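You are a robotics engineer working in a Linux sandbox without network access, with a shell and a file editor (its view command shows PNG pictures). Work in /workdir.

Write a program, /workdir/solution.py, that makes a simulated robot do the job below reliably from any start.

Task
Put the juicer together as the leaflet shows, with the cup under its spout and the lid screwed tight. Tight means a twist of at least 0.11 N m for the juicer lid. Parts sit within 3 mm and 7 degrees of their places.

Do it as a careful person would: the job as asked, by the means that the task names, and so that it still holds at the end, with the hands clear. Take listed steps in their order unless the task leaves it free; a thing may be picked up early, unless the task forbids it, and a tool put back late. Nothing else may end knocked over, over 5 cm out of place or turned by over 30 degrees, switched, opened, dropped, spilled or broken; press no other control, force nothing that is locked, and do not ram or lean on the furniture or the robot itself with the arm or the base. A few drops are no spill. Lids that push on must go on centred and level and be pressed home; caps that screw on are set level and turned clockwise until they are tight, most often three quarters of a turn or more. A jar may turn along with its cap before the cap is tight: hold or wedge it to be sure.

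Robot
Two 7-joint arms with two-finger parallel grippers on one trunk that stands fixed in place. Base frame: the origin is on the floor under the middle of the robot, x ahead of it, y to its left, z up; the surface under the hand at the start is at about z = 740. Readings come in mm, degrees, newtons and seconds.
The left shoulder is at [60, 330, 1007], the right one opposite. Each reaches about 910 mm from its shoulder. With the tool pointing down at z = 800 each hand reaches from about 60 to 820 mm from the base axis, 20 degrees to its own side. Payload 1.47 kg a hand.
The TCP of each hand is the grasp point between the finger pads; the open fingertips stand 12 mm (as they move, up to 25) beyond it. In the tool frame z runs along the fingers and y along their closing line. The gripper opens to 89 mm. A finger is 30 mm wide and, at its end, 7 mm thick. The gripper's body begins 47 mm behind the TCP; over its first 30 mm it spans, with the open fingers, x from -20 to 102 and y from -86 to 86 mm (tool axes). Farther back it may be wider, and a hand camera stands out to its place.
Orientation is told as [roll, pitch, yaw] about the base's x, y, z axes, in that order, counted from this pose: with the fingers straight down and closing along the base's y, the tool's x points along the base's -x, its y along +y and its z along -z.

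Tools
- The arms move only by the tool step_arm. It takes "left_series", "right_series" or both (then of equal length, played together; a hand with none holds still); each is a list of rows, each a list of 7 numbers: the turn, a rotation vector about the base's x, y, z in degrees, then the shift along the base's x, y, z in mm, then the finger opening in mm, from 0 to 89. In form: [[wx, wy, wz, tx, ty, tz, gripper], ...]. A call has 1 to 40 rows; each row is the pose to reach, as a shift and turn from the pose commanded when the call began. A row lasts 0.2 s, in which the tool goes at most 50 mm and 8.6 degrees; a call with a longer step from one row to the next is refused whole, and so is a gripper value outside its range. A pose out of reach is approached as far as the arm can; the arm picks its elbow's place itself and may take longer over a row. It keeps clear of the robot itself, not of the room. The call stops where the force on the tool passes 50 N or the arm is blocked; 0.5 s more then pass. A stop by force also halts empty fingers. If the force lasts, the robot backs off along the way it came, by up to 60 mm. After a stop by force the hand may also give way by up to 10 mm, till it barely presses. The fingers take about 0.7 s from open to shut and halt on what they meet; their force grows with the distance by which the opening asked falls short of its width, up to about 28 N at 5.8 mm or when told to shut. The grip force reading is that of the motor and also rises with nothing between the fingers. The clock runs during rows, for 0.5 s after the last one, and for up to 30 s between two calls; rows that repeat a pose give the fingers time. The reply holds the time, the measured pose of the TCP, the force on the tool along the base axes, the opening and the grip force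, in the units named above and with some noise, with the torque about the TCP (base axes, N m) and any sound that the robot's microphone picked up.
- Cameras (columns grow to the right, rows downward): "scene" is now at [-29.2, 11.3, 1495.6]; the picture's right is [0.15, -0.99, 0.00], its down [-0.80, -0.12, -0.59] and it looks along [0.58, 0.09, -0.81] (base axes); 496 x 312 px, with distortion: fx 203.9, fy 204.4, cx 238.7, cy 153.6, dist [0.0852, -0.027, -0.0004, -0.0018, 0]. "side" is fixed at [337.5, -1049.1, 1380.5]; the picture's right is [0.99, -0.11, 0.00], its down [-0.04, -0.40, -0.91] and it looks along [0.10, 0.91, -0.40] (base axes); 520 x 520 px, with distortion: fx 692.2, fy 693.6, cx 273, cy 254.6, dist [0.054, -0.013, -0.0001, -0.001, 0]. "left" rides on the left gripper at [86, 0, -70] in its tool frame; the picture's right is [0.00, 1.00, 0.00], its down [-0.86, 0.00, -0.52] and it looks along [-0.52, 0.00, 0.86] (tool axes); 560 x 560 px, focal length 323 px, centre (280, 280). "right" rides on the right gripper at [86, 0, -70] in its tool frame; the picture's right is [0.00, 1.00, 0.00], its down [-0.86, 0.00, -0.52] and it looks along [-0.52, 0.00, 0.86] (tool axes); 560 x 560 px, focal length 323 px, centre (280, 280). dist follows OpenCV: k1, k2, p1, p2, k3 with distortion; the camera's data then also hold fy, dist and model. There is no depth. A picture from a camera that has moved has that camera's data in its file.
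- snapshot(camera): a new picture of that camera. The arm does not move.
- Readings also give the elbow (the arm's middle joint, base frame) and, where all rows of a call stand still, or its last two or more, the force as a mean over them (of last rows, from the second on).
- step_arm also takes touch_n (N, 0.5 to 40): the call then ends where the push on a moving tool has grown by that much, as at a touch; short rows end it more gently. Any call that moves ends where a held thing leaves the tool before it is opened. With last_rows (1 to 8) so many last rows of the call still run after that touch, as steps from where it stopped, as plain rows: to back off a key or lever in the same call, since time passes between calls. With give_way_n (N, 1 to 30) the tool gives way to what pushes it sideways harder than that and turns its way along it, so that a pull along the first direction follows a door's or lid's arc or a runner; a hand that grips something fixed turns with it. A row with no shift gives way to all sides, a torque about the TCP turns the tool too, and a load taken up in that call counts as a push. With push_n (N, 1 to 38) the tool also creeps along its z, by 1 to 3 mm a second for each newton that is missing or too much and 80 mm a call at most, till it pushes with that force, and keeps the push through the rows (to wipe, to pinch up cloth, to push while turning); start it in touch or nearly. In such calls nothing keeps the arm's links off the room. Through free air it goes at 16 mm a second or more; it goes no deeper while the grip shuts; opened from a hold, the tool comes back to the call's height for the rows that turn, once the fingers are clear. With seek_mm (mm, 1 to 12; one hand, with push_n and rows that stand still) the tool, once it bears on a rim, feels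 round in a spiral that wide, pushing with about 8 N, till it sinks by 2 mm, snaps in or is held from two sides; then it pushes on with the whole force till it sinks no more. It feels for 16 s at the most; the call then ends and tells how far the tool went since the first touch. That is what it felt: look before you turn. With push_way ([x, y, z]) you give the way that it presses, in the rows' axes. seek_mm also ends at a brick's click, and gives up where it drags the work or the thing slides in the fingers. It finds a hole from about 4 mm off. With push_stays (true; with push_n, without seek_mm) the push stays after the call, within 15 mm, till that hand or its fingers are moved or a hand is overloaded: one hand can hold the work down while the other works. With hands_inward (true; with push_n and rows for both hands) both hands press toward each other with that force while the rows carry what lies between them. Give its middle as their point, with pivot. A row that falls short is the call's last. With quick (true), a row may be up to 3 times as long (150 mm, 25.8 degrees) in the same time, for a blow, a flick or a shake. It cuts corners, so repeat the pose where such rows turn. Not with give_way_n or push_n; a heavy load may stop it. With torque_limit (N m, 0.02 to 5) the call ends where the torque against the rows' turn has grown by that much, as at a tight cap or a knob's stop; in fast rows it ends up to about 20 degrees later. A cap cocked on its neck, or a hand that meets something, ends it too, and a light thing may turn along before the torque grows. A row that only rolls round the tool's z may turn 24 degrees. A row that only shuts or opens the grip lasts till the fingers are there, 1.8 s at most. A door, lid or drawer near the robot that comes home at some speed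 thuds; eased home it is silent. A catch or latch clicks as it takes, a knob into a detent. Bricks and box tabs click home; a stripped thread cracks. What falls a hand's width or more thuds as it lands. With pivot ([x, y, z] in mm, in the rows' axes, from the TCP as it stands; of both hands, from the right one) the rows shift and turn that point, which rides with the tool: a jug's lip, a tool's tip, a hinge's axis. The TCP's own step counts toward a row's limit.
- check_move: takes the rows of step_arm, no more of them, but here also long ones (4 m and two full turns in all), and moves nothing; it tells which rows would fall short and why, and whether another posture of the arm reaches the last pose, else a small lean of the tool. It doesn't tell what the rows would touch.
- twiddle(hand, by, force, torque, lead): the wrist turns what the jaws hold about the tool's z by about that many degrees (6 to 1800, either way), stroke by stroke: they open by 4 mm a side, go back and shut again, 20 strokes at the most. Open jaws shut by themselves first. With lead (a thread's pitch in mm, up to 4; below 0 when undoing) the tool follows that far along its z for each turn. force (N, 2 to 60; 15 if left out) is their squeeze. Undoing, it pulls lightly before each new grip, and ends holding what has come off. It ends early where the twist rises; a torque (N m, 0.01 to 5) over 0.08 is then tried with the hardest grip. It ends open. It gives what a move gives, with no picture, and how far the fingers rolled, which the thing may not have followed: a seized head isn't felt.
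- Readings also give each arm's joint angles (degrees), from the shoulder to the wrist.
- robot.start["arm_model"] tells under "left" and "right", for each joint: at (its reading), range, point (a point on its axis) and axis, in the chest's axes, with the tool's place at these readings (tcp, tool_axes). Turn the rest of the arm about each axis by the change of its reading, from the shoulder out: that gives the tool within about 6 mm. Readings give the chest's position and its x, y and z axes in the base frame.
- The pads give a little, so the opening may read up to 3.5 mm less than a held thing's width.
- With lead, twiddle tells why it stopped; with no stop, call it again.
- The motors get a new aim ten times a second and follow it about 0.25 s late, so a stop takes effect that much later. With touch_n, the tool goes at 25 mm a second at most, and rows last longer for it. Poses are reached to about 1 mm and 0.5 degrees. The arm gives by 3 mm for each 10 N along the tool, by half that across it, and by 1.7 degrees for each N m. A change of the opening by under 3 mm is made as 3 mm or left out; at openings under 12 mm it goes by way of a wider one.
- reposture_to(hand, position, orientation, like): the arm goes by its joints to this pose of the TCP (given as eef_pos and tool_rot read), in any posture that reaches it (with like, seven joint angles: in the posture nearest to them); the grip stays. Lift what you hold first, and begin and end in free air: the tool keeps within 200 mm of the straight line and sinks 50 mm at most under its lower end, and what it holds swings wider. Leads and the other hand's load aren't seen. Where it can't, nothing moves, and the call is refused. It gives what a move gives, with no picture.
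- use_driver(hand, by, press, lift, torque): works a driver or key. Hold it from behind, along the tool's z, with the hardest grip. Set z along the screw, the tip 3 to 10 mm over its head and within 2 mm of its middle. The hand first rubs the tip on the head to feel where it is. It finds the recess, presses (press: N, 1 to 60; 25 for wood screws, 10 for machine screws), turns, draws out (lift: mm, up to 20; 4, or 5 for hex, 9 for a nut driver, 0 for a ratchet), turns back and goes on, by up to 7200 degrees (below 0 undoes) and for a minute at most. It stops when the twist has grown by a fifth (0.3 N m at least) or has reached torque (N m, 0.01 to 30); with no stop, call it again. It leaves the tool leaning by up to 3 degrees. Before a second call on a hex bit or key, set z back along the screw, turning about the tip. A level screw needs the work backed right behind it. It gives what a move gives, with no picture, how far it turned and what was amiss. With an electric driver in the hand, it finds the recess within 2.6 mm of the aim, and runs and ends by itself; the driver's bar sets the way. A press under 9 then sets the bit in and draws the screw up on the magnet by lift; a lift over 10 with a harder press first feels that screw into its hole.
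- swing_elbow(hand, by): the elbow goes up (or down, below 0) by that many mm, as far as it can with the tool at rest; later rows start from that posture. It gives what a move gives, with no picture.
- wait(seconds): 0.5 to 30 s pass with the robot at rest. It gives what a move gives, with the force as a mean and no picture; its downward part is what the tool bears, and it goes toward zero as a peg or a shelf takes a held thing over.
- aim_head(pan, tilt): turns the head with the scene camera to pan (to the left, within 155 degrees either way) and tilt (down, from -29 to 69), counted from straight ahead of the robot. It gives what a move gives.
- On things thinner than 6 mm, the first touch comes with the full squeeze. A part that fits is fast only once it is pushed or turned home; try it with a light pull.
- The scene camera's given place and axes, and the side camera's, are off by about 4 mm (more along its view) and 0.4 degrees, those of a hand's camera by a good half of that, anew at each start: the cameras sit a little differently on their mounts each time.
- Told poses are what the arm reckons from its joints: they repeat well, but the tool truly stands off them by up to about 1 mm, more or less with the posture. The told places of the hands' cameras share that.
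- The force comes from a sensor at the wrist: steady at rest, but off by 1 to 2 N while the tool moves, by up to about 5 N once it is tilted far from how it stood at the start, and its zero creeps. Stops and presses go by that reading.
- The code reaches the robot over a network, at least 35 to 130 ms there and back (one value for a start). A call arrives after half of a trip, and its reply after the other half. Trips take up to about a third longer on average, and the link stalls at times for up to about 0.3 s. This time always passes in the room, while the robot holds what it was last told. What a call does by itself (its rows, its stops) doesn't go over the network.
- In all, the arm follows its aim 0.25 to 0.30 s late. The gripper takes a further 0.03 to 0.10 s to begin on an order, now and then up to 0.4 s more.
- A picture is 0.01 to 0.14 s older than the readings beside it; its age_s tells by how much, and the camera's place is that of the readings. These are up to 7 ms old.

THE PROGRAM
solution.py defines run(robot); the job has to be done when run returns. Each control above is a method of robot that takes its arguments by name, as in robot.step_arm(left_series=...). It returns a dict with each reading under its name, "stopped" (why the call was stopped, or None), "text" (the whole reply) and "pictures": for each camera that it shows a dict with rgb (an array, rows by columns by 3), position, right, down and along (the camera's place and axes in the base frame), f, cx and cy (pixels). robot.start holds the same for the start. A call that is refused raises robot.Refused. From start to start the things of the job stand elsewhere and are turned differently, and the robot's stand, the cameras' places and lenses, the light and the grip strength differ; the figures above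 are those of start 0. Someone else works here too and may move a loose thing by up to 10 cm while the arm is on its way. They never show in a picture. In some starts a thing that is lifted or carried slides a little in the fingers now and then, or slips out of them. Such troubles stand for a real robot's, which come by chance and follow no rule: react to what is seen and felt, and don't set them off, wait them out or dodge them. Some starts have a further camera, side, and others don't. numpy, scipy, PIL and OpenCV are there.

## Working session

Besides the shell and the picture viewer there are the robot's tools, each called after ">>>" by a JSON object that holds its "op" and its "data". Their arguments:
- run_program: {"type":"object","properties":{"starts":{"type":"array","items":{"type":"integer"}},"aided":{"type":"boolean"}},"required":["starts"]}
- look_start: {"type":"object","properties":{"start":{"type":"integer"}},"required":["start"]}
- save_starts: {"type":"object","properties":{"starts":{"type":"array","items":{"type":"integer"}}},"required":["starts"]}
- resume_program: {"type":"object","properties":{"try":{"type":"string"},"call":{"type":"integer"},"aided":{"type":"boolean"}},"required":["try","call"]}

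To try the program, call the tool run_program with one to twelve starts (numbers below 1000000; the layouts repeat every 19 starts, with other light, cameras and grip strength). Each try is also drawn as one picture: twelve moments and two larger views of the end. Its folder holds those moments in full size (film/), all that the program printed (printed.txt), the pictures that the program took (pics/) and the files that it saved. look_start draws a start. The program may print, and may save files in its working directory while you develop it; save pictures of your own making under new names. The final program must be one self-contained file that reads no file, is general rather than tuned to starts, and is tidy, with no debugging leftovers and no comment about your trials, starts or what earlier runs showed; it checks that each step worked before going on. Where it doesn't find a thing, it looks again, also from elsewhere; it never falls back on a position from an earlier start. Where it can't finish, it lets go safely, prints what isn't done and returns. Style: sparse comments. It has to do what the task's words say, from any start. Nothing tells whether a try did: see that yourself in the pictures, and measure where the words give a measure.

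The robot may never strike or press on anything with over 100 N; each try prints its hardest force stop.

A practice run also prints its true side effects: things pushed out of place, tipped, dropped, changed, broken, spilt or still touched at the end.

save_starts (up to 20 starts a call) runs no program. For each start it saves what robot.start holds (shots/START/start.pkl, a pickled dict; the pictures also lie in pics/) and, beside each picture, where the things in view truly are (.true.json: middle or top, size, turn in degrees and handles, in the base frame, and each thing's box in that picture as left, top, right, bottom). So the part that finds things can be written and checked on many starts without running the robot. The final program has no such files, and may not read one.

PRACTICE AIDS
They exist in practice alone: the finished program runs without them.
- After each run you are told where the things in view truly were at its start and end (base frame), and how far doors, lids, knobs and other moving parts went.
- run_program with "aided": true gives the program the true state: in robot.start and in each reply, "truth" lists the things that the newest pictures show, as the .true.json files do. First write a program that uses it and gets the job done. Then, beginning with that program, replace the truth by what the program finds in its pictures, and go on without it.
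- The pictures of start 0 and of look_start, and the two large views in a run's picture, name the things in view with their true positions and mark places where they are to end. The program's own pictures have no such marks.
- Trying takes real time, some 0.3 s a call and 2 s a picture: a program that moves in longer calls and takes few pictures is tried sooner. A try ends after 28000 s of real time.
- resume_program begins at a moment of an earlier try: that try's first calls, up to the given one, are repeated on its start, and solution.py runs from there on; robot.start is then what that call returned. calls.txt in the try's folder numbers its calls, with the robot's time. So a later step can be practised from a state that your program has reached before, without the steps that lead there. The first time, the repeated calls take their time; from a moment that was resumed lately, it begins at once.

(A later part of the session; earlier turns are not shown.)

```bash
cd /workdir && cat src/30_vision.py src/35_find.py
```

```text
# ---------------------------------------------------------------- fitting shapes to pictures

def sample(image, uv):
    flat = uv.reshape(-1, 2).astype(np.float32)
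    count = len(flat)
    flat = np.resize(flat, (count // 1024 + 1, 1024, 2))
    values = cv2.remap(image, flat, None, cv2.INTER_LINEAR)
    return values.reshape(-1, *image.shape[2:])[:count].reshape(uv.shape[:-1] + image.shape[2:])


def gradients(image):
    return cv2.Sobel(image, cv2.CV_32F, 1, 0, scale=0.125), cv2.Sobel(image, cv2.CV_32F, 0, 1, scale=0.125)


def grain(gx, gy, faint):
    """The direction across edges as the cosine and sine of its doubled angle, fading out on plain ground."""
    xx, yy, xy = dot(gx, gx), dot(gy, gy), dot(gx, gy)
    return np.dstack([xx - yy, 2 * xy]) / (xx + yy + faint ** 2)[..., None]


@dataclass
class Fit:
    pose: np.ndarray
    support: float              # the share of the edge points in view that lie on an edge
    count: int                  # edge points in view


class View:
    """A hand camera's picture with its pose and the pixels that the hand leaves free."""

    def __init__(self, picture, camera):
        self.camera, self.eye = camera, camera[:3, 3]
        self.focal = picture["f"]
        self.centre = np.array([picture["cx"], picture["cy"]])
        self.rgb = np.asarray(picture["rgb"], np.float32)
        self.tone = cv2.GaussianBlur(np.sqrt(self.rgb + 4), (0, 0), 0.9)
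        self.gx, self.gy = gradients(self.tone)
        self.faint = 3 * max(float(np.percentile(np.hypot(length(self.gx), length(self.gy)), 30)), 0.015)
        self.grain = grain(self.gx, self.gy, self.faint)
        self.free = np.zeros(self.rgb.shape[:2], np.float32)
        self.free[4:-4, 4:-4] = 1

    def project(self, points):
        q = (points - self.eye) @ self.camera[:3, :3]
        return self.centre + self.focal * q[..., :2] / np.maximum(q[..., 2:], 1.0)

    def hide(self, points):
        hull = cv2.convexHull(np.clip(self.project(points), -3000, 3000).astype(np.int32))
        cv2.fillConvexPoly(self.free, hull, 0)

    def outline(self, shape, pose):
        """The shape's edges that this camera can see: points, and their normals in the picture."""
        points, tangents = shape.edges(apply(inverse(pose), self.eye))
        points = apply(pose, points)
        along = unit(self.project(points + 0.2 * tangents @ pose[:3, :3].T) - self.project(points))
        return points, along[:, ::-1] * [1, -1]

    def slope(self, uv, normal):
        return sample(self.gx, uv) * normal[..., :1] + sample(self.gy, uv) * normal[..., 1:]

    def nearest_edges(self, uv, normal, reach):
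        """For each point, the offset along its normal to the likeliest edge, and a weight."""
        steps = span(reach + 1, 0.5)
        scan = uv[:, None] + steps[:, None] * normal[:, None]
        along = (normal[:, ::-1] * [1, -1])[:, None]
        size = length(sum(self.slope(scan + k * along, normal[:, None]) for k in (-2, 0, 2)) / 3)
        before, here, after = size[:, :-2], size[:, 1:-1], size[:, 2:]
        clear = here ** 2 / (here ** 2 + self.faint ** 2)
        merit = ((here > before) & (here >= after)) * clear * here ** 0.3 * np.exp(-2 * (steps[1:-1] / reach) ** 2)
        pick = np.arange(len(uv)), merit.argmax(1)
        bend = np.minimum(before[pick] - 2 * here[pick] + after[pick], -1e-9)
        offset = steps[1:-1][pick[1]] + np.clip(0.25 * (before[pick] - after[pick]) / bend, -0.25, 0.25)
        return offset, clear[pick] * (merit[pick] > 0) * (sample(self.free, uv) > 0.99)

    def best_of(self, shape, poses, shifts, blur=0.0):
        """The pose and shift at which the picture's edges run along the shape's best."""
        field = np.dstack([self.grain * self.free[..., None], self.free])
        if blur:
            field = cv2.GaussianBlur(field, (0, 0), blur * self.focal / length(poses[0][:3, 3] - self.eye))
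        scores = []
        for pose in poses:
            points, normal = self.outline(shape, pose)
            stride = max(1, len(points) // (70 if blur else 130))
            x, y = normal[::stride].T
            seen = sample(field, self.project(points[::stride] + shifts[:, None]))
            scores.append((seen[..., 0] @ (x * x - y * y) + seen[..., 1] @ (2 * x * y)) / (seen[..., 2].sum(1) + 20))
        i, j = np.unravel_index(np.argmax(scores), (len(poses), len(shifts)))
        return shifted(poses[i], shifts[j])

    def refine(self, shape, pose, spread, prior=None, pivot=ORIGIN, reaches=(4, 3, 2, 2, 1.5, 1.5)):
        """Fits the pose to the edges; spread is the room for the pivot's three shifts and three turns."""
        prior = pose if prior is None else prior
        stiffness = np.diag(1 / np.maximum(spread, 1e-4) ** 2)
        for reach in reaches:
            centre = apply(pose, pivot)
            points, normal = self.outline(shape, pose)
            uv = self.project(points)
            offsets, weights = self.nearest_edges(uv, normal, reach)
            pull = np.stack([dot(self.project(points + 0.1 * e) - uv, normal) / 0.1 for e in np.eye(3)], 1)
            rows = np.hstack([pull, np.radians(np.cross(points - centre, pull))])
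            drift = np.concatenate([centre - apply(prior, pivot), turn_between(prior, pose)])
            step = np.zeros(6)
            for _ in range(3):
                w = weights / (1 + ((offsets - rows @ step) / (0.3 * reach)) ** 2)
                step = np.linalg.solve(rows.T * w @ rows + stiffness, rows.T @ (w * offsets) - stiffness @ drift)
            pose = shifted(turn_about(centre, step[3:]) @ pose, step[:3])
        count = int((sample(self.free, uv) > 0.99).sum())
        return Fit(pose, float(weights[np.abs(offsets - rows @ step) < 1.0].sum() / max(count, 1)), count)

    def likeness(self, points, colour):
        """How near the picture comes to the colour at the points, from 0 to 1."""
        uv = self.project(points)
        rgb = (sample(self.rgb, uv) + 2) / (np.median(self.rgb[::4, ::4][self.free[::4, ::4] > 0], axis=0) + 2)
        seen = np.stack([rgb.mean(-1), rgb[..., 0] / rgb[..., 1], rgb[..., 1] / rgb[..., 2]], -1)
        vivid = length(np.log(colour[1:]))
        off = np.log(seen / colour) / [0.4 + 0.5 * vivid, 0.17, 0.25]
        return np.float32(np.exp(-0.5 * dot(off, off))) * sample(self.free, uv)


def camera_mount(picture):
    """The hand camera's pose in the tool frame, from where the open fingers show in its picture."""
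    view = View(picture, CAMERA_MOUNT)
    shifts = grid(span(5, 0.5), span(5, 0.5), span(11, 1)) @ CAMERA_MOUNT[:3, :3].T
    fit = view.refine(OPEN_FINGERS, view.best_of(OPEN_FINGERS, [np.eye(4)], shifts), [2, 2, 2, 0.2, 0.2, 0.2],
                      prior=np.eye(4), pivot=view.eye)
    return replace(fit, pose=inverse(fit.pose) @ CAMERA_MOUNT)
# ---------------------------------------------------------------- finding things

CELL = 2.0
PLACES = grid(np.arange(80, 960, CELL), np.arange(-680, 740, CELL), [TABLE]).reshape(440, -1, 3)


@dataclass
class Sighting:
    part: Part
    pose: np.ndarray
    merit: float                # from 0 to 1
    eye: np.ndarray

    def matches(self, other):
        return (self.part is other.part and acos(self.pose[:3, 2] @ other.pose[:3, 2]) < 25
                and length(self.part.middle(self.pose) - self.part.middle(other.pose)) < 14)


def gather(field, inner, outer, pattern=np.ones_like):
    """The field's mean on an annulus around each place, weighted by a pattern of the angle."""
    x, y = np.meshgrid(*[span(outer + 2 * CELL, CELL)] * 2)
    radius = np.hypot(x, y)
    weight = np.exp(-((radius - np.clip(radius, inner, outer)) / CELL) ** 2)
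    return cv2.filter2D(field, -1, weight / weight.sum() * pattern(2 * atan(y, x)), borderType=cv2.BORDER_CONSTANT)


def peaks(score, count, spacing, least):
    for _ in range(count):
        place = PLACES.reshape(-1, 3)[score.argmax()]
        if score.max() < least:
            return
        score = score * (length(PLACES - place) > spacing)
        yield place


def turn_to_key(view, part, pose):
    """Turns the pose about its axis till the part's key fits, and tells how much of the key was seen."""
    key = Group([(part.key, ORIGIN)], screens=[(part.body, ORIGIN)])
    pose = view.best_of(key, [pose @ upright(ORIGIN, yaw) for yaw in range(0, 360, 2)], ORIGIN[None])
    pose = view.refine(part.shape, pose, [2, 2, 1, 0, 0, 3]).pose
    fit = view.refine(key, pose, [0.3, 0.3, 0.3, 0, 0, 0.3], reaches=(1.5,))
    return pose, min(1.0, fit.support * fit.count / 22) * min(1.0, fit.support / 0.6)


def sighting(view, part, fit):
    inner, outer, z = part.patch
    patch = np.vstack([circle(radius, z, 24)[0] for radius in np.linspace(inner, outer, 5)[1:]])
    merit, pose = fit.support * view.likeness(apply(fit.pose, patch), part.colour).mean() ** 0.5, fit.pose
    if part.key and merit > 0.2:
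        pose, seen = turn_to_key(view, part, pose)
        merit *= 0.5 + 0.5 * seen
    return Sighting(part, pose, merit, view.eye)


def find_standing(view, part):
    """Sightings of the part upright on the table, from where its rings and its colour show."""
    rings = 0
    for radius, z in part.marks:
        uv = view.project(PLACES + z * UP)
        field = grain(*gradients(sample(view.tone, uv)), view.faint) * sample(view.free, uv)[..., None]
        rings += gather(field[..., 0], radius, radius, cos) + gather(field[..., 1], radius, radius, sin)
    inner, outer, z = part.patch
    colour = gather(view.likeness(PLACES + z * UP, part.colour), inner, outer)
    for place in peaks(np.maximum(rings, 0) / len(part.marks) * colour, count=3, spacing=12, least=0.04):
        pose = view.best_of(part.body, [upright(place)], grid(span(4, 1), span(4, 1), [0]))
        yield sighting(view, part, view.refine(part.body, pose, [3, 3, 1, 0, 0, 0]))


def tipped(point, place, leans, step):
    """Poses that bring the point to the place, leaning every way."""
    return [upright(place, yaw) @ frame(axes=turn((0, angle, 0))) @ frame(-point)
            for angle in leans for yaw in (range(0, 360, step) if angle else [0])]


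def close_in(view, shape, pose, pivot, depth):
    """Fits a pose that may be off by a centimetre and ten degrees, and in height by the depth."""
    for scale in (1.0, 0.35):
        poses = [pose @ turn_about(pivot, vector) for vector in scale * grid(span(12, 6), span(12, 6), [0])]
        pose = view.best_of(shape, poses, scale * grid(span(15, 3), span(15, 3), span(depth, 6)), blur=1.5 * scale)
    return view.refine(shape, pose, [4, 4, 1 + depth / 3, 4, 4, 4], pivot=pivot)


def find_lying(view, part):
    """Sightings of the part on its side, near patches of its colour and size."""
    body = part.body
    colour = view.likeness(PLACES + body.radius * UP, part.colour)
    patches = gather(colour, 0, body.radius) - gather(colour, body.size + 10, body.size + 30)
    for place in peaks(patches, count=4, spacing=body.size, least=0.08):
        poses = [part.resting(pose) for pose in tipped(body.middle, place, part.rests, 15)]
        pose = view.best_of(body, poses, grid(span(27, 3), span(27, 3), [0]), blur=1.5)
        yield sighting(view, part, close_in(view, body, pose, body.middle, depth=0))


def find_perched(view, part, seat):
    """A sighting of the part in its seat, or askew on top of it."""
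    shape, top = Above(part.body, part.sunk), part.body.height * UP
    poses = tipped(top, apply(seat, top), (0, 12, 24, 36, 48), 30)
    pose = view.best_of(shape, poses, grid(span(56, 4), span(56, 4), np.arange(0, 80, 8)), blur=2.0)
    yield sighting(view, part, close_in(view, shape, pose, top, depth=12))
```

```bash
cd /workdir && cat src/40_arm.py src/50_plan.py
```

```text
# ---------------------------------------------------------------- the arms

SHOULDERS = {"left": np.array([60.0, 330.0, 1007.0]), "right": np.array([60.0, -330.0, 1007.0])}
MIRROR = {"left": 1, "right": -1}
UPPER_ARM, FOREARM = np.array([293.0, 52.5]), np.array([342.5, 77.5])      # along the link, and across it
WRIST_BACK, WRIST_ASIDE, WRIST_RADIUS = 247.0, 76.0, 55.0
STRETCH = 640.0
OPEN = 89.0


def fingertip(gap):
    """How far the fingertips stand beyond the TCP."""
    return np.sqrt(55.0 ** 2 - (gap / 2 - 8.9) ** 2) - 30.0


def hand_blocks(gap):
    """Convex blocks, in the tool frame, that enclose what the hand's camera sees of the hand."""
    half, tip = gap / 2, fingertip(gap)
    finger = grid([-16, 18], [half - 1, half + 8.5], [tip - 46, tip])
    knuckle = np.vstack([grid([-17, 22], [half - 2, half + 22], [tip - 41]),
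                         grid([-17, 22], [half - 10, half + 48], [-50])])
    body = grid([-40, 32], [-90, 90], [-47])
    return [finger, knuckle, finger * [1, -1, 1], knuckle * [1, -1, 1], body]


def hand_points(gap):
    """Points on the outside of the hand and its camera, in the tool frame."""
    half, tip = gap / 2, fingertip(gap)
    side = np.vstack([grid([-15, 0, 15], [half + 8], [tip, tip - 20]),
                      grid([-20, 0, 20], [half + 22], [tip - 44]),
                      grid([-20, 0, 20], [max(half + 42, 56)], [-47])])
    return np.vstack([side, side * [1, -1, 1], grid(span(38, 19), span(44, 22), [-47]),
                      grid([55, 70, 85, 102], span(20, 20), [-54]), grid([108], span(20, 20), [-85]),
                      *(circle(WRIST_RADIUS, z, 12)[0] for z in (-90, -140, -190))])


def withdrawn(tool, by):
    return tool @ frame(-by * UP)


def pointing_down(position, yaw):
    return upright(position, yaw) @ frame(axes=TOOL_DOWN)


class Posture:
    """The arm at a tool pose, or at an array of them, with its elbow over the line from shoulder to wrist."""

    def __init__(self, side, tool):
        axis = tool[..., :3, 2]
        flange = tool[..., :3, 3] - WRIST_BACK * axis - SHOULDERS[side]
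        upper, fore, forearm = length(UPPER_ARM), length(FOREARM), heading(bearing(flange))
        for _ in range(4):
            aside = across(forearm, axis)
            wrist = flange - WRIST_ASIDE * aside
            out, reach, far = heading(bearing(wrist)), length(wrist[..., :2]), length(wrist)
            slope = atan(reach, wrist[..., 2])
            lift = slope - acos((upper ** 2 + far ** 2 - fore ** 2) / (2 * upper * far)) - bearing(UPPER_ARM)
            drop = slope + acos((fore ** 2 + far ** 2 - upper ** 2) / (2 * fore * far)) + bearing(FOREARM)
            forearm = sin(drop)[..., None] * out + cos(drop)[..., None] * UP
        left = np.cross(UP, out)
        self.swing, self.wrist = bearing(wrist), wrist + SHOULDERS[side]
        self.twist = -MIRROR[side] * atan(dot(axis, left), dot(axis, np.cross(left, forearm)))
        self.bend = acos(dot(axis, forearm))
        self.roll = MIRROR[side] * atan(dot(aside, tool[..., :3, 1]), dot(aside, tool[..., :3, 0]))
        self.joints = [-MIRROR[side] * self.swing, lift, 0 * lift, drop - lift, self.twist, self.bend, self.roll]
        spare = STRETCH ** 2 - reach ** 2
        self.headroom = np.where(spare > 0, np.sqrt(np.abs(spare)) - wrist[..., 2], -STRETCH)
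        self.easy = ((np.abs(self.twist) < 110) & (self.bend > 12) & (self.bend < 140) & (np.abs(self.roll) < 158)
                     & (dot(aside, across(forearm, axis)) > 0.99) & (reach > 130)
                     & (length((self.wrist - SHOULDERS[side] * [1, -1, 1])[..., :2]) > 240))


def straight(start, end, step, turn_step=7.5, spin=0.0):
    """Poses from start to end; spin is the part of the turn that is made about the vertical."""
    rest, shift = turn_between(start, upright(ORIGIN, -spin) @ end), (end - start)[:3, 3]
    count = int(max(length(shift) / step, (abs(spin) + length(rest)) / turn_step)) + 1
    return [frame(start[:3, 3] + s * shift, turn(s * spin * UP) @ turn(s * rest) @ start[:3, :3])
            for s in np.linspace(0, 1, count + 1)[1:]]


def crossing(side, start, end, start_roll, step=30.0):
    """Poses from start over to end, turning the way round that keeps the wrist in its range."""
    first, last = Posture(side, start), Posture(side, end)
    spin = wrap(bearing(end[:3, 1]) - bearing(start[:3, 1]))
    spin += 360 * round((MIRROR[side] * (last.roll - start_roll) + wrap(last.swing - first.swing) - spin) / 360)
    return np.array([start, *straight(start, end, step, spin=spin)])


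def lifted(side, way, height):
    """The poses at that height, or as high as the arm gets."""
    way = at_height(way, height)
    return shifted(way, np.minimum(Posture(side, way).headroom, 0)[:, None] * UP)


class Arm:
    """One arm with its gripper and camera."""

    def __init__(self, robot, side, readings):
        self.robot, self.side, self.readings = robot, side, readings
        self.aim = self.pose
        self.opening = OPEN
        self.mount = CAMERA_MOUNT
        self.hold = None
        self.parked = False

    def read(self, name):
        return self.readings[f"{self.side}_{name}"]

    @property
    def pose(self):
        axes = Rotation.from_euler("xyz", self.read("tool_rot"), degrees=True).as_matrix()
        return frame(self.read("eef_pos"), axes @ TOOL_DOWN)

    @property
    def roll(self):
        return self.read("joint angles")[6]

    def headroom(self, tool):
        return float(Posture(self.side, tool).headroom)

    def call(self, control, **arguments):
        try:
            reply = getattr(self.robot, control)(**arguments)
        except self.robot.Refused as refusal:
            raise Trouble(f"{control} was refused: {refusal}") from None
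        self.readings.update(reply)
        if self.hold and "left the tool" in (reply.get("stopped") or ""):
            part, self.hold, self.aim = self.hold.part, None, self.pose
            raise Trouble(f"the {part.name} slipped out of the fingers")
        return reply

    def arrived(self, goal):
        """Takes note of where the last call has left the arm's aim."""
        miss, twist = length((self.pose - goal)[:3, 3]), length(turn_between(self.pose, goal))
        self.aim = goal if miss < 1.5 and twist < 1.2 and not self.readings["stopped"] else self.pose
        return miss < 4 and twist < 3 and not self.readings["stopped"]

    def follow(self, poses, **limits):
        """Goes through the poses, and tells whether it got to the last."""
        self.parked = False
        for first in range(0, len(poses), 20):
            batch = poses[first:first + 20]
            rows = [[*turn_between(self.aim, pose), *(pose - self.aim)[:3, 3], self.opening] for pose in batch]
            self.call("step_arm", **{f"{self.side}_series": np.round(rows, 3).tolist()}, **limits)
            if not self.arrived(batch[-1]):
                return False
        return True

    def move(self, goal, step=30.0):
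        for _ in range(2):
            if self.follow(straight(self.aim, goal, step)):
                return
            if self.readings["stopped"]:
                raise Trouble(f"the {self.side} arm was stopped")
        raise Trouble(f"the {self.side} arm can't reach")

    def feel(self, goal, newtons=5, step=5.0):
        """Goes slowly, and tells whether it got there without a touch."""
        return self.follow(straight(self.aim, goal, step), touch_n=newtons)

    def rise(self, by, step=30.0):
        room = min(by, self.headroom(self.aim))
        if room > 1:
            self.move(shifted(self.aim, room * UP), step)

    def withdraw(self, by, step=30.0):
        goal = withdrawn(self.aim, by)
        self.follow(straight(self.aim, shifted(goal, np.clip(self.headroom(goal), -by, 0) * UP), step))

    def press(self, newtons, **options):
        self.call("step_arm", **{f"{self.side}_series": [[0, 0, 0, 0, 0, 0, self.opening]] * 4},
                  push_n=newtons, push_way=[0, 0, -1], **options)
        self.aim = self.pose

    def twiddle(self, **options):
        reply = self.call("twiddle", hand=self.side, **options)
        self.aim = self.pose
        return reply

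    def set_fingers(self, opening):
        self.opening = float(opening)
        self.follow([self.aim] * 2)

    def raise_elbow(self, goal):
        angles = Rotation.from_matrix(goal[:3, :3] @ TOOL_DOWN).as_euler("xyz", degrees=True)
        self.call("reposture_to", hand=self.side, position=goal[:3, 3].tolist(), orientation=angles.tolist(),
                  like=[float(angle) for angle in Posture(self.side, goal).joints])
        if not self.arrived(goal):
            raise Trouble(f"the {self.side} arm did not get into its posture")

    def get_to(self, corners, step):
        """Goes by the corners, or by the joints where the arm's posture doesn't allow that."""
        if not self.follow([pose for a, b in zip([self.aim, *corners], corners) for pose in straight(a, b, step, 8)]):
            if self.readings["stopped"]:
                raise Trouble(f"the {self.side} arm was stopped")
            self.raise_elbow(corners[-1])

    def cross(self, goal, height):
        """Rises to the height, unless it is higher already, and goes over to above the goal."""
        height = max(height, self.aim[2, 3])
        way = crossing(self.side, at_height(self.aim, height), at_height(goal, height), self.roll,
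                       step=30 if self.hold else 36)
        way = lifted(self.side, way, height)
        if way[0, 2, 3] > self.aim[2, 3] + 1:
            self.get_to([way[0]], step=30)
        self.get_to(way[1:], step=45)
        if abs(self.read("joint angles")[2]) > 20 and not self.hold:
            self.raise_elbow(way[-1])

    def view(self, picture):
        view = View(picture, self.pose @ self.mount)
        for block in hand_blocks(self.read("finger_gap")):
            view.hide(apply(self.pose, block))
        return view

    def picture(self):
        self.call("wait", seconds=0.5)
        return self.call("snapshot", camera=self.side)["pictures"][self.side]

    def look(self):
        return self.view(self.picture())
# ---------------------------------------------------------------- planning

YAWS = np.arange(0, 360, 10)
TURNS = np.array([upright(ORIGIN, yaw) for yaw in YAWS])
HOVER, NEAR = 60.0, 30.0
PAD_DEPTH, HALF_FINGER = 10.0, 15.0
LOOSE_TOP = TABLE + max(part.body.height for part in STEPS)
FALLEN = 50.0
NEVER = 1e6


def outside(points, places):
    """How far the points lie outside the area that the places span."""
    corners = cv2.convexHull(np.float32(places))[:, 0]
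    normals = unit((np.roll(corners, -1, 0) - corners)[:, ::-1] * [1, -1])
    return dot(points[..., None, :2] - corners, normals).max(-1)


def columns(part, pose):
    """Upright columns that enclose a thing, as x, y, radius and top."""
    discs = [(0, radius, z) for radius, z in part.body.profile]
    discs += {MOTOR: [(0, 14, 152), (0, 85, 12), (90, 66, 14)], BOWL: [(85, 22, 18)]}.get(part, [])
    return [np.insert(apply(pose, (x, 0, z)) + radius * sin(lean(pose)) * UP, 2, radius) for x, radius, z in discs]


@dataclass
class Room:
    """What stands on the table, and the places where the table is known to have been free."""
    columns: np.ndarray
    places: list

    def beside(self, points):
        return length(points[..., None, :2] - self.columns[:, :2]) - self.columns[:, 2]

    def clearance(self, points):
        return np.maximum(self.beside(points), points[..., 2:] - self.columns[:, 3]).min(-1, initial=NEVER)

    def top(self, points, margin, least=TABLE):
        return np.where(self.beside(points) < margin, self.columns[:, 3], least).max(-1, initial=least)

    def around(self, pose):
        """The room without what the pose stands on or in."""
        return Room(self.columns[self.beside(pose[:3, 3]) > 0], self.places)

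    def drop_to(self, pose):
        """The way down to the pose from just over what it stands in."""
        return max(25.0, self.top(pose[:3, 3], 0) + 8 - pose[2, 3])

    def strays(self, points):
        """How far low points reach into the unknown."""
        beyond = outside(points, self.places + [shoulder[:2] for shoulder in SHOULDERS.values()])
        return np.where(points[..., 2] < TABLE + 280, beyond, 0).max(-1, initial=0)

    def free_spots(self, part):
        """Places with room for the part, some way apart, those within best reach of both arms first."""
        spots = grid(np.arange(200, 900, 20), np.arange(-600, 600, 20), [TABLE])
        spare = self.beside(spots).min(1) - (104 if part.key else part.body.radius) - 20
        far = np.max([length((spots - shoulder)[:, :2]) for shoulder in SHOULDERS.values()], axis=0)
        chosen = []
        for i in np.argsort(np.maximum(far, 550) - np.minimum(spare, 60)):
            if spare[i] > 0 and outside(spots[i], self.places) < -10 and all(length(spots[i] - s) > 50 for s in chosen):
                chosen.append(spots[i])
        return chosen


@dataclass
class Hold:
    part: Part
    grip: Grip
    tool: np.ndarray            # the tool's pose in the part's frame

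    @property
    def points(self):
        """The hand and its load, in the tool frame."""
        return np.vstack([hand_points(self.grip.width), apply(inverse(self.tool), self.part.body.cloud)])

    def at(self, goal):
        """The tool's pose that stands the part at the goal."""
        tilted = frame(axes=turn(self.grip.slack * unit(np.cross(UP, self.tool[:3, 2]))))
        middle = apply(tilted, self.part.body.middle) * [1, 1, 0]
        return goal @ self.part.resting(shifted(tilted, -middle), floor=0) @ self.tool

    def stand_off(self, tool):
        """The tool drawn aside far enough for its camera to see past the part."""
        return shifted(tool, -(40.0 if self.part.body.radius > 40 else 0.0) * heading(bearing(tool[..., :3, 0])))


def holds(part, grip):
    for tilt in grip.tilts:
        axes = turn((0, tilt, 0)) @ TOOL_DOWN
        pads = grip.tips + PAD_DEPTH * cos(tilt) + HALF_FINGER * abs(sin(tilt))
        for offset in sorted({grip.offset, -grip.offset}):
            yield Hold(part, grip, withdrawn(frame((0, offset, pads), axes), fingertip(grip.width) - PAD_DEPTH))


def strain(side, grip, stages, room):
    """What speaks against each of the ways to work; stages holds their tool poses, the lowest first."""
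    arm = Posture(side, stages)
    points = apply(stages, hand_points(max(grip.ready, grip.hold)))
    gap = np.minimum(room.clearance(points).min(-1), room.clearance(arm.wrist) - WRIST_RADIUS).min(0)
    floor = points[0, ..., 2].min(-1) - TABLE
    cost = (0.4 * np.maximum(25 - gap, 0) + 0.2 * np.maximum(15 - floor, 0) + 0.04 * room.strays(points[0])
            + 0.03 * np.maximum(80 - arm.headroom.min(0), 0) + 0.1 * np.maximum(np.abs(arm.roll).max(0) - 125, 0)
            + 0.2 * np.maximum(30 - arm.bend.min(0), 0) + 0.12 * (180 - lean(stages[0])))
    return np.where((arm.easy & (arm.headroom > 0)).all(0) & (gap > 4) & (floor > 4), cost, NEVER)


def takings(side, hold, source, room):
    """The tool poses and costs of taking the part, for each turn about its axis."""
    tools = source @ TURNS @ hold.tool
    return tools, strain(side, hold.grip, np.array([tools, withdrawn(tools, HOVER)]), room.around(source))


def placings(side, hold, goal, room):
    """The tool poses and costs of putting the part at the goal, for each turn about its axis."""
    tools = hold.at(goal @ TURNS)
    over = shifted(tools, room.drop_to(goal) * UP)
    stages = np.array([tools, over, hold.stand_off(over), withdrawn(tools, NEAR)])
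    return tools, strain(side, hold.grip, stages, room.around(goal))


def cruise_height(way, points, room):
    """The TCP's height at which the points pass well over all that stands on the way, or may stand there."""
    points = apply(at_height(way, 0), points)
    return (room.top(points, margin=40, least=LOOSE_TOP) + 30 - points[..., 2]).max()


def way_is_clear(side, hold, start, end, room):
    way = crossing(side, start, end, Posture(side, start).roll)
    way = lifted(side, way, cruise_height(way, hold.points, room))
    return Posture(side, way).easy.all() and room.clearance(apply(way, hold.points)).min() > 6


@dataclass
class Transfer:
    cost: float
    side: str
    hold: Hold
    goal: np.ndarray


def plan_transfer(part, grip, source, goal, room):
    """The cheapest way to take the part to the goal with one hand, if there is any."""
    options = []
    for side in HANDS:
        for hold in holds(part, grip):
            takes, take_costs = takings(side, hold, source, room)
            if take_costs.min() >= NEVER:
                continue
            puts, put_costs = placings(side, hold, goal, room)
            turns = wrap(bearing(puts[:, :3, 1]) - bearing(takes[:, :3, 1])[:, None])
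            costs = take_costs[:, None] + put_costs + 0.005 * np.abs(turns)
            if part.key:
                key_from_camera = np.abs(wrap(YAWS + bearing(apply(hold.tool, CAMERA_MOUNT[:3, 3]))))
                costs = np.where(np.eye(len(YAWS)), costs + 0.3 * np.maximum(key_from_camera - 50, 0), NEVER)
            options += [(costs[i, j], side, replace(hold, tool=TURNS[i] @ hold.tool), puts[j])
                        for i, j in np.argwhere(costs < NEVER) if j % 3 == 0 or j == costs[i].argmin()]
    for cost, side, hold, put in sorted(options, key=lambda option: option[0])[:80]:
        if way_is_clear(side, hold, source @ hold.tool, hold.stand_off(put), room):
            return Transfer(cost, side, hold, goal)
    return None


def relay_grips(part, source):
    """The grips to choose from, in rounds; a fallen part that can't be stood up is first laid in the open."""
    if lean(source) < FALLEN:
        return [[replace(part.grip, tilts=span(30, 10))]]
    usual = replace(part.grip, tilts=span(40 if part.grip.offset or part.grip.inside else 90, 10))
    if part.waist:
        return [[usual, part.waist], [replace(part.waist, slack=part.rests[0])]]
    return [[usual]]


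def plan_relay(part, source, seat, room):
    """A way to bring the part to a free place from which it can be taken to its seat."""
    spots = (upright(place, bearing(seat[:3, 0])) for place in room.free_spots(part)[:20])
    spots = list(islice((spot for spot in spots if plan_transfer(part, part.grip, spot, seat, room)), 6))
    for grips in relay_grips(part, source):
        plans = [plan for grip in grips for spot in spots if (plan := plan_transfer(part, grip, source, spot, room))]
        if plans:
            return min(plans, key=lambda plan: plan.cost)
    return None
```

```bash
cd /workdir && cat src/60_job.py
```

```text
# ---------------------------------------------------------------- the job

LOOKOUT_HEIGHT = 1130.0
LOOKOUTS = (("left", 480, 400, -90), ("left", 480, 120, -90), ("right", 480, -360, 90), ("right", 480, -80, 100),
            ("right", 480, -100, -90), ("right", 520, -330, -45), ("right", 450, -200, 180),
            ("left", 480, 200, 90), ("left", 520, 330, 45), ("left", 450, 200, 180))
PARKING = {"left": (320, 480, 1120), "right": (320, -480, 1120)}
SURE, PLAUSIBLE = 0.4, 0.28
GOES = 10
THREAD_DEPTH, THREAD_LEAD, TIGHT = 4.0, 3.0, 0.2


class Job:
    def __init__(self, robot):
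        self.start = robot.start
        readings = {"stopped": None, **robot.start}
        self.arms = {side: Arm(robot, side, readings) for side in HANDS}
        self.working = self.arms["left"]
        self.where = {}
        self.placed = []
        self.places = []
        self.lid_turned = False

    # ---- what is known

    def seat(self, part):
        return self.where[MOTOR] @ frame(part.seat)

    def poses(self):
        return {**self.where, **{part: self.seat(part) for part in self.placed}}

    def room(self, without=None):
        return Room(np.array([column for part, pose in self.poses().items() if part is not without
                              for column in columns(part, pose)]).reshape(-1, 4), self.places)

    def stack(self):
        """The shape of the motor with what has been put on it."""
        parts = [(part.shape, np.array(part.seat, float)) for part in (MOTOR, *self.placed)]
        return Group([member for member in parts if member[0] is not CUP.body],
                     screens=[member for member in parts if member[0] is CUP.body])

    # ---- getting about

    def travel(self, arm, goal):
        """Goes to above the goal, well over what stands on the way."""
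        way = crossing(arm.side, arm.aim, goal, arm.roll)
        if arm.hold:
            arm.cross(goal, cruise_height(way, arm.hold.points, self.room(arm.hold.part)))
        else:
            arm.cross(goal, max(goal[2, 3], TABLE + 200, cruise_height(way, hand_points(OPEN), self.room())))

    def park(self, arm):
        if not arm.parked:
            spots = upright(PARKING[arm.side]) @ TURNS @ pointing_down(ORIGIN, 0)
            self.travel(arm, spots[np.abs(Posture(arm.side, spots).roll - np.clip(arm.roll, -110, 110)).argmin()])
            arm.parked = True

    def arm(self, side):
        """The arm of that side, with the other one out of its way."""
        for other in self.arms.values():
            if other.side != side:
                self.park(other)
        self.working = self.arms[side]
        return self.working

    # ---- searching

    def go_to_lookout(self, side, tool):
        arm = self.arm(side)
        arm.opening = OPEN
        self.travel(arm, tool)
        return arm

    def lookout_for(self, target, eyes):
        """The hand and tool pose from which the target shows well, and not as from those eyes."""
        options = []
        for side, shoulder in SHOULDERS.items():
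            for yaw in YAWS[::3]:
                out = (target - 30 * heading(yaw) - shoulder)[:2]
                tool = pointing_down((*(shoulder[:2] + unit(out) * np.clip(length(out), 260, 570)), LOOKOUT_HEIGHT), yaw)
                eye, arm = apply(tool, CAMERA_MOUNT[:3, 3]), Posture(side, tool)
                off_centre = acos(unit(target - eye) @ tool[:3, :3] @ (-sin(20), 0, cos(20)))
                hidden = self.room().clearance(np.linspace(target, eye, 20)[3:]).min() < 0
                novelty = min([200, *(length(eye - other) for other in eyes)])
                cost = off_centre + 30 * hidden - 0.4 * novelty + 0.03 * abs(arm.roll - self.arms[side].roll)
                if arm.easy:
                    options.append((cost + 12 * (side != self.working.side), side, tool))
        return min(options, key=lambda option: option[0])[1:]

    def sort_out(self, sightings, rate):
        """The best rated sighting of each part that isn't in the place of some other thing."""
        taken, found = list(self.poses().items()), {}
        for merit, seen in sorted(((rate(seen), seen) for seen in sightings), key=lambda pair: -pair[0]):
            part, middle = seen.part, seen.part.middle(seen.pose)
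            clashes = any(length((middle - other.middle(pose))[:2]) < max(part.body.radius, other.body.radius)
                          for other, pose in taken if other.on_table(pose) and part.on_table(seen.pose))
            if part not in found and merit >= PLAUSIBLE and not clashes:
                found[part] = merit, seen
                taken.append((part, seen.pose))
        return found

    def survey(self, wanted, finders, views=(), hints=()):
        """Looks from one place after another till each wanted part has been seen from two of them."""
        def confirmed(seen):
            second = max((other.merit for other in sightings
                          if other.matches(seen) and length(other.eye - seen.eye) > 100), default=0)
            return min(seen.merit, second) + 0.01 * seen.merit

        views, hints, rounds = list(views), list(hints), list(LOOKOUTS)
        sightings, eyes, followed = [], [], []
        while views or hints or rounds:
            if views:
                view = views.pop()
            elif hints:
                view = self.go_to_lookout(*self.lookout_for(hints.pop(0), eyes)).look()
            else:
                side, x, y, yaw = rounds.pop(0)
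                view = self.go_to_lookout(side, pointing_down((x, y, LOOKOUT_HEIGHT), yaw)).look()
            eyes.append(view.eye)
            sightings += [seen for part in wanted for finder in finders for seen in finder(view, part)]
            found = self.sort_out(sightings, confirmed)
            missing = [part for part in wanted if part not in found or found[part][0] < SURE]
            if not missing:
                break
            leads = self.sort_out(sightings, lambda seen: seen.merit * (sum(map(seen.matches, followed)) < 2))
            if not views and not hints and len(followed) < 8 and all(part in leads for part in missing):
                followed.append(leads[missing[0]][1])
                hints.append(missing[0].middle(followed[-1].pose))
        for part, (_, seen) in found.items():
            self.where[part] = part.resting(seen.pose) if part.on_table(seen.pose) else seen.pose

    def search(self, part, near):
        """Looks for a part that has fallen or been moved."""
        def find_on_seat(view, _):
            return find_perched(view, part, self.seat(part))

        finders = [find_standing, find_lying]
        if length((near - self.seat(part)[:3, 3])[:2]) < 160:
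            finders.append(find_on_seat)
        near = np.array([*near[:2], self.room().top(near, 0) + 30])
        self.survey([part], finders, hints=[near, near])
        if part not in self.where:
            raise Trouble(f"the {part.name} is not to be seen")

    # ---- measuring

    def calibrate(self):
        for side in HANDS:
            fit = camera_mount(self.start["pictures"][side])
            for _, x, y, yaw in [lookout for lookout in LOOKOUTS if lookout[0] == side][:3]:
                if fit.support > 0.75:
                    break
                arm = self.go_to_lookout(side, pointing_down((x, y, LOOKOUT_HEIGHT), yaw))
                fit = max(fit, camera_mount(arm.picture()), key=lambda candidate: candidate.support)
            self.arms[side].mount = fit.pose

    def locate(self, view, part):
        """The loose part's pose in a close view."""
        expected = self.where[part]
        if part.on_table(expected) and lean(expected) < 4:
            pose = view.best_of(part.shape, [expected], grid(span(8, 1), span(8, 1), [0]))
            fit = view.refine(part.shape, pose, [3, 3, 1, 0, 0, 3])
            if fit.support >= 0.45 and fit.count >= 50:
                return part.resting(fit.pose)
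        fit = close_in(view, part.shape if part.on_table(expected) else part.top, expected, part.body.middle, depth=12)
        if fit.support < 0.35 or fit.count < 30:
            raise Trouble(f"the {part.name} is not where it was")
        return part.resting(fit.pose) if part.on_table(fit.pose) else fit.pose

    def locate_stack(self, view):
        stack = self.stack()
        top = max(part.seat[2] + part.body.height for part in (MOTOR, *self.placed)) * UP
        for yaws, reach, step in (([0], 5, 1), (span(15, 5), 110, 3)):
            pose = view.best_of(stack, [self.where[MOTOR] @ upright(ORIGIN, yaw) for yaw in yaws],
                                grid(span(reach, step), span(reach, step), [0]))
            fit = view.refine(stack, pose, [2, 2, 1, 0.15, 0.15, step], pivot=top)
            if fit.support >= 0.35:
                self.where[MOTOR] = upright(apply(fit.pose, top) - top, bearing(fit.pose[:3, 0]))
                return
        raise Trouble("the motor is not where it was")

    def check_hold(self, arm, view):
        """Measures how the load lies in the fingers, and takes it out of the view."""
        hold, tool = arm.hold, arm.pose
        part, pads = hold.part, (fingertip(hold.grip.width) - 8) * UP
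        fits = []
        for swings, shifts in (([0], grid(span(2, 1), span(2, 1), span(5, 1))),
                               (span(24, 4), grid(span(10, 2), span(2, 2), np.arange(-8, 21, 2)))):
            poses = [tool @ turn_about(pads, (0, swing, 0)) @ inverse(hold.tool) for swing in swings]
            pose = view.best_of(part.shape, poses, shifts @ tool[:3, :3].T)
            fits.append(view.refine(part.shape, pose, [1.5, 1.5, 3, 2, 2, 2], pivot=apply(hold.tool, pads)))
        fit = fits[1] if fits[1].support > fits[0].support + 0.08 else fits[0]
        if fit.support < 0.3:
            if hold.grip.inside or arm.read("finger_gap") < 1.5:
                arm.hold = None
            raise Trouble(f"the {part.name} does not show in the fingers")
        hold.tool = inverse(fit.pose) @ tool
        view.hide(apply(fit.pose, 1.02 * part.body.cloud))

    def check_seat(self, arm, part):
        view, seat = arm.look(), self.seat(part)
        pose = view.best_of(part.top, [self.where[part]], grid(span(3, 1), span(3, 1), span(6, 1)))
        fit = view.refine(part.top, pose, [2, 2, 3, 2, 2, 2], prior=self.where[part], pivot=part.body.height * UP)
        if fit.support < 0.3:
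            raise Trouble(f"the {part.name} does not show in its place")
        self.where[part] = fit.pose
        miss = part.middle(fit.pose) - part.middle(seat)
        twist = abs(wrap(bearing(fit.pose[:3, 0]) - bearing(seat[:3, 0]))) if part.key else 0
        if length(miss[:2]) > 2.7 or abs(miss[2]) > 4.5 or max(lean(fit.pose), twist) > 6:
            print(f"The {part.name} sits {length(miss):.1f} mm and {max(lean(fit.pose), twist):.0f} degrees off.")
            return False
        return True

    # ---- handling

    def pick(self, side, hold):
        """Takes the part up, unless it turns out to be elsewhere."""
        arm, part, grip = self.arm(side), hold.part, hold.grip
        arm.opening = OPEN
        self.travel(arm, withdrawn(self.where[part] @ hold.tool, HOVER))
        for distance, tolerance in ((HOVER, 10), (NEAR, 3)):
            expected = self.where[part]
            arm.move(withdrawn(expected @ hold.tool, distance), step=distance / 3)
            pose = self.where[part] = self.locate(arm.look(), part)
            if length(part.middle(pose) - part.middle(expected)) > tolerance or length(turn_between(pose, expected)) > 10:
                return False
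            arm.opening = grip.ready
        arm.move(withdrawn(pose @ hold.tool, NEAR), step=10)
        if not arm.feel(pose @ hold.tool):
            raise Trouble(f"the fingers met something over the {part.name}")
        arm.set_fingers(grip.hold)
        if not grip.inside and abs(arm.read("finger_gap") - grip.width) > 4:
            arm.set_fingers(grip.ready)
            raise Trouble(f"the fingers did not close on the {part.name}")
        if part is LID and self.lid_turned:
            self.unscrew(arm)
        arm.hold = replace(hold, tool=inverse(pose) @ arm.pose)
        arm.rise(self.room(part).drop_to(pose) + 15, step=10)
        self.check_hold(arm, arm.look())
        return True

    def tool_for(self, arm, goal):
        """The tool's pose that puts the load at the goal, a round one turned as it hangs."""
        tool = arm.hold.at(goal)
        yaw = 0 if arm.hold.part.key else bearing(arm.aim[:3, 1]) - bearing(tool[:3, 1])
        return turn_about(goal[:3, 3], yaw * UP) @ tool

    def carry(self, arm, goal):
        hold, room = arm.hold, self.room(arm.hold.part)
        tools, costs = placings(arm.side, hold, goal, room)
        costs += 0.005 * np.abs(Posture(arm.side, tools).roll - arm.roll)
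        for i in [0] if hold.part.key else costs.argsort():
            if costs[i] < NEVER and way_is_clear(arm.side, hold, arm.aim, hold.stand_off(tools[i]), room):
                return self.travel(arm, hold.stand_off(tools[i]))
        raise Trouble(f"the {hold.part.name} can't be put down as it is held")

    def lower(self, arm, tool):
        """Lowers the load till it stands; one that is held from inside hangs too loosely to be pressed."""
        arm.feel(shifted(tool, (0 if arm.hold.grip.inside else -2) * UP))

    def let_go(self, arm):
        hold, arm.hold = arm.hold, None
        self.where[hold.part] = arm.pose @ inverse(hold.tool)
        arm.set_fingers(hold.grip.ready)
        self.back_off(arm)

    def back_off(self, arm):
        arm.withdraw(35, step=7)
        arm.opening = OPEN
        arm.rise(35)

    def insert(self, arm):
        hold, part = arm.hold, arm.hold.part
        for _ in range(6):
            view = arm.look()
            self.check_hold(arm, view)
            self.locate_stack(view)
            goal = shifted(self.seat(part), (THREAD_DEPTH if part is LID else 0) * UP)
            tool = self.tool_for(arm, goal)
            over = shifted(tool, self.room(part).drop_to(goal) * UP)
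            aside = hold.stand_off(over)
            spare = np.clip(min(arm.headroom(over), arm.headroom(aside)), 0, 10) * UP
            if arm.aim[2, 3] > over[2, 3] + 35 or apart(arm.aim, aside) > 10:
                arm.move(at_height(aside, max(arm.aim[2, 3], over[2, 3])), step=10)
                arm.feel(shifted(aside, spare), newtons=6)
                continue
            arm.move(shifted(over, spare), step=10)
            self.lower(arm, tool)
            if arm.pose[2, 3] > tool[2, 3] + 2.5 and not hold.grip.inside:
                arm.press(8, seek_mm=4)
            if arm.pose[2, 3] < tool[2, 3] + (8 if hold.grip.inside else 2.5):
                return
            arm.rise(over[2, 3] + 5 - arm.aim[2, 3], step=8)
            arm.move(at_height(aside, arm.aim[2, 3]), step=10)
        raise Trouble(f"the {part.name} does not go in")

    def tighten(self, arm):
        arm.press(6)
        self.lid_turned = True
        for _ in range(3):
            reply = arm.twiddle(by=360, force=30, torque=TIGHT, lead=THREAD_LEAD)
            if "torque asked for" in reply["text"]:
                return
        raise Trouble("the lid does not get tight")

    def unscrew(self, arm):
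        arm.twiddle(by=-400, force=30, lead=-THREAD_LEAD)
        arm.set_fingers(LID.grip.hold)
        self.lid_turned = False

    def set_down(self, arm, spot):
        part = arm.hold.part
        self.carry(arm, spot)
        self.check_hold(arm, arm.look())
        tool = self.tool_for(arm, spot)
        arm.move(at_height(tool, arm.aim[2, 3]))
        self.lower(arm, tool)
        self.let_go(arm)
        pose = self.where[part]
        self.where[part] = part.resting(pose) if lean(pose) > FALLEN else upright((*pose[:2, 3], TABLE), bearing(pose[:3, 0]))

    def attempt(self, part):
        """One go at a step; tells whether the part is now in its place."""
        source, seat, room = self.where[part], self.seat(part), self.room(part)
        direct = lean(source) < FALLEN and plan_transfer(part, part.grip, source, seat, room)
        plan = direct or plan_relay(part, source, seat, room)
        if not plan:
            raise Trouble(f"no hand can bring the {part.name}")
        if not self.pick(plan.side, plan.hold):
            return False
        arm = self.working
        if not direct:
            self.set_down(arm, plan.goal)
            return False
        self.carry(arm, seat)
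        self.insert(arm)
        if part is LID:
            self.tighten(arm)
        self.let_go(arm)
        return self.check_seat(arm, part)

    # ---- when a step goes wrong

    def put_aside(self, arm):
        """Sets the load down on a free place of the table."""
        room = self.room(arm.hold.part)
        for place in room.free_spots(arm.hold.part):
            costs = placings(arm.side, arm.hold, upright(place), room)[1]
            if costs.min() < NEVER:
                return self.set_down(arm, upright(place, YAWS[costs.argmin()]))
        raise Trouble(f"there is no room for the {arm.hold.part.name}")

    def recover(self, part):
        """Frees the hand and finds the part again."""
        arm = self.working
        if arm.hold:
            return self.put_aside(arm)
        self.where.pop(part, None)
        near = arm.pose[:3, 3]
        self.back_off(arm)
        self.search(part, near)

    def put_in(self, part):
        failed = part not in self.where
        for _ in range(GOES):
            try:
                if failed:
                    self.recover(part)
                failed = False
                if self.attempt(part):
                    return
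            except Trouble as trouble:
                print(f"Setback: {trouble}.")
                failed = True
        raise Trouble(f"the {part.name} could not be put in")

    def assemble(self):
        self.calibrate()
        self.survey(THINGS, [find_standing], [arm.view(self.start["pictures"][side]) for side, arm in self.arms.items()])
        if MOTOR not in self.where:
            raise Trouble("the motor is not to be seen")
        self.places = [pose[:2, 3] for pose in self.where.values()]
        for part in STEPS:
            self.put_in(part)
            self.placed.append(part)

    def clear_hands(self):
        arm = self.working
        if arm.hold:
            arm.feel(at_height(arm.aim, TABLE + arm.aim[2, 3] - apply(arm.aim, arm.hold.points)[:, 2].min()))
            self.let_go(arm)
        self.park(arm)
        for other in self.arms.values():
            self.park(other)


def run(robot):
    job = Job(robot)
    for stage in (job.assemble, job.clear_hands):
        try:
            stage()
        except Trouble as trouble:
            print(f"Stopped: {trouble}.")
    missing = [part.name for part in STEPS if part not in job.placed]
    print(f"Not in place: {', '.join(missing)}." if missing else "The juicer is assembled and its lid is tight.")
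```

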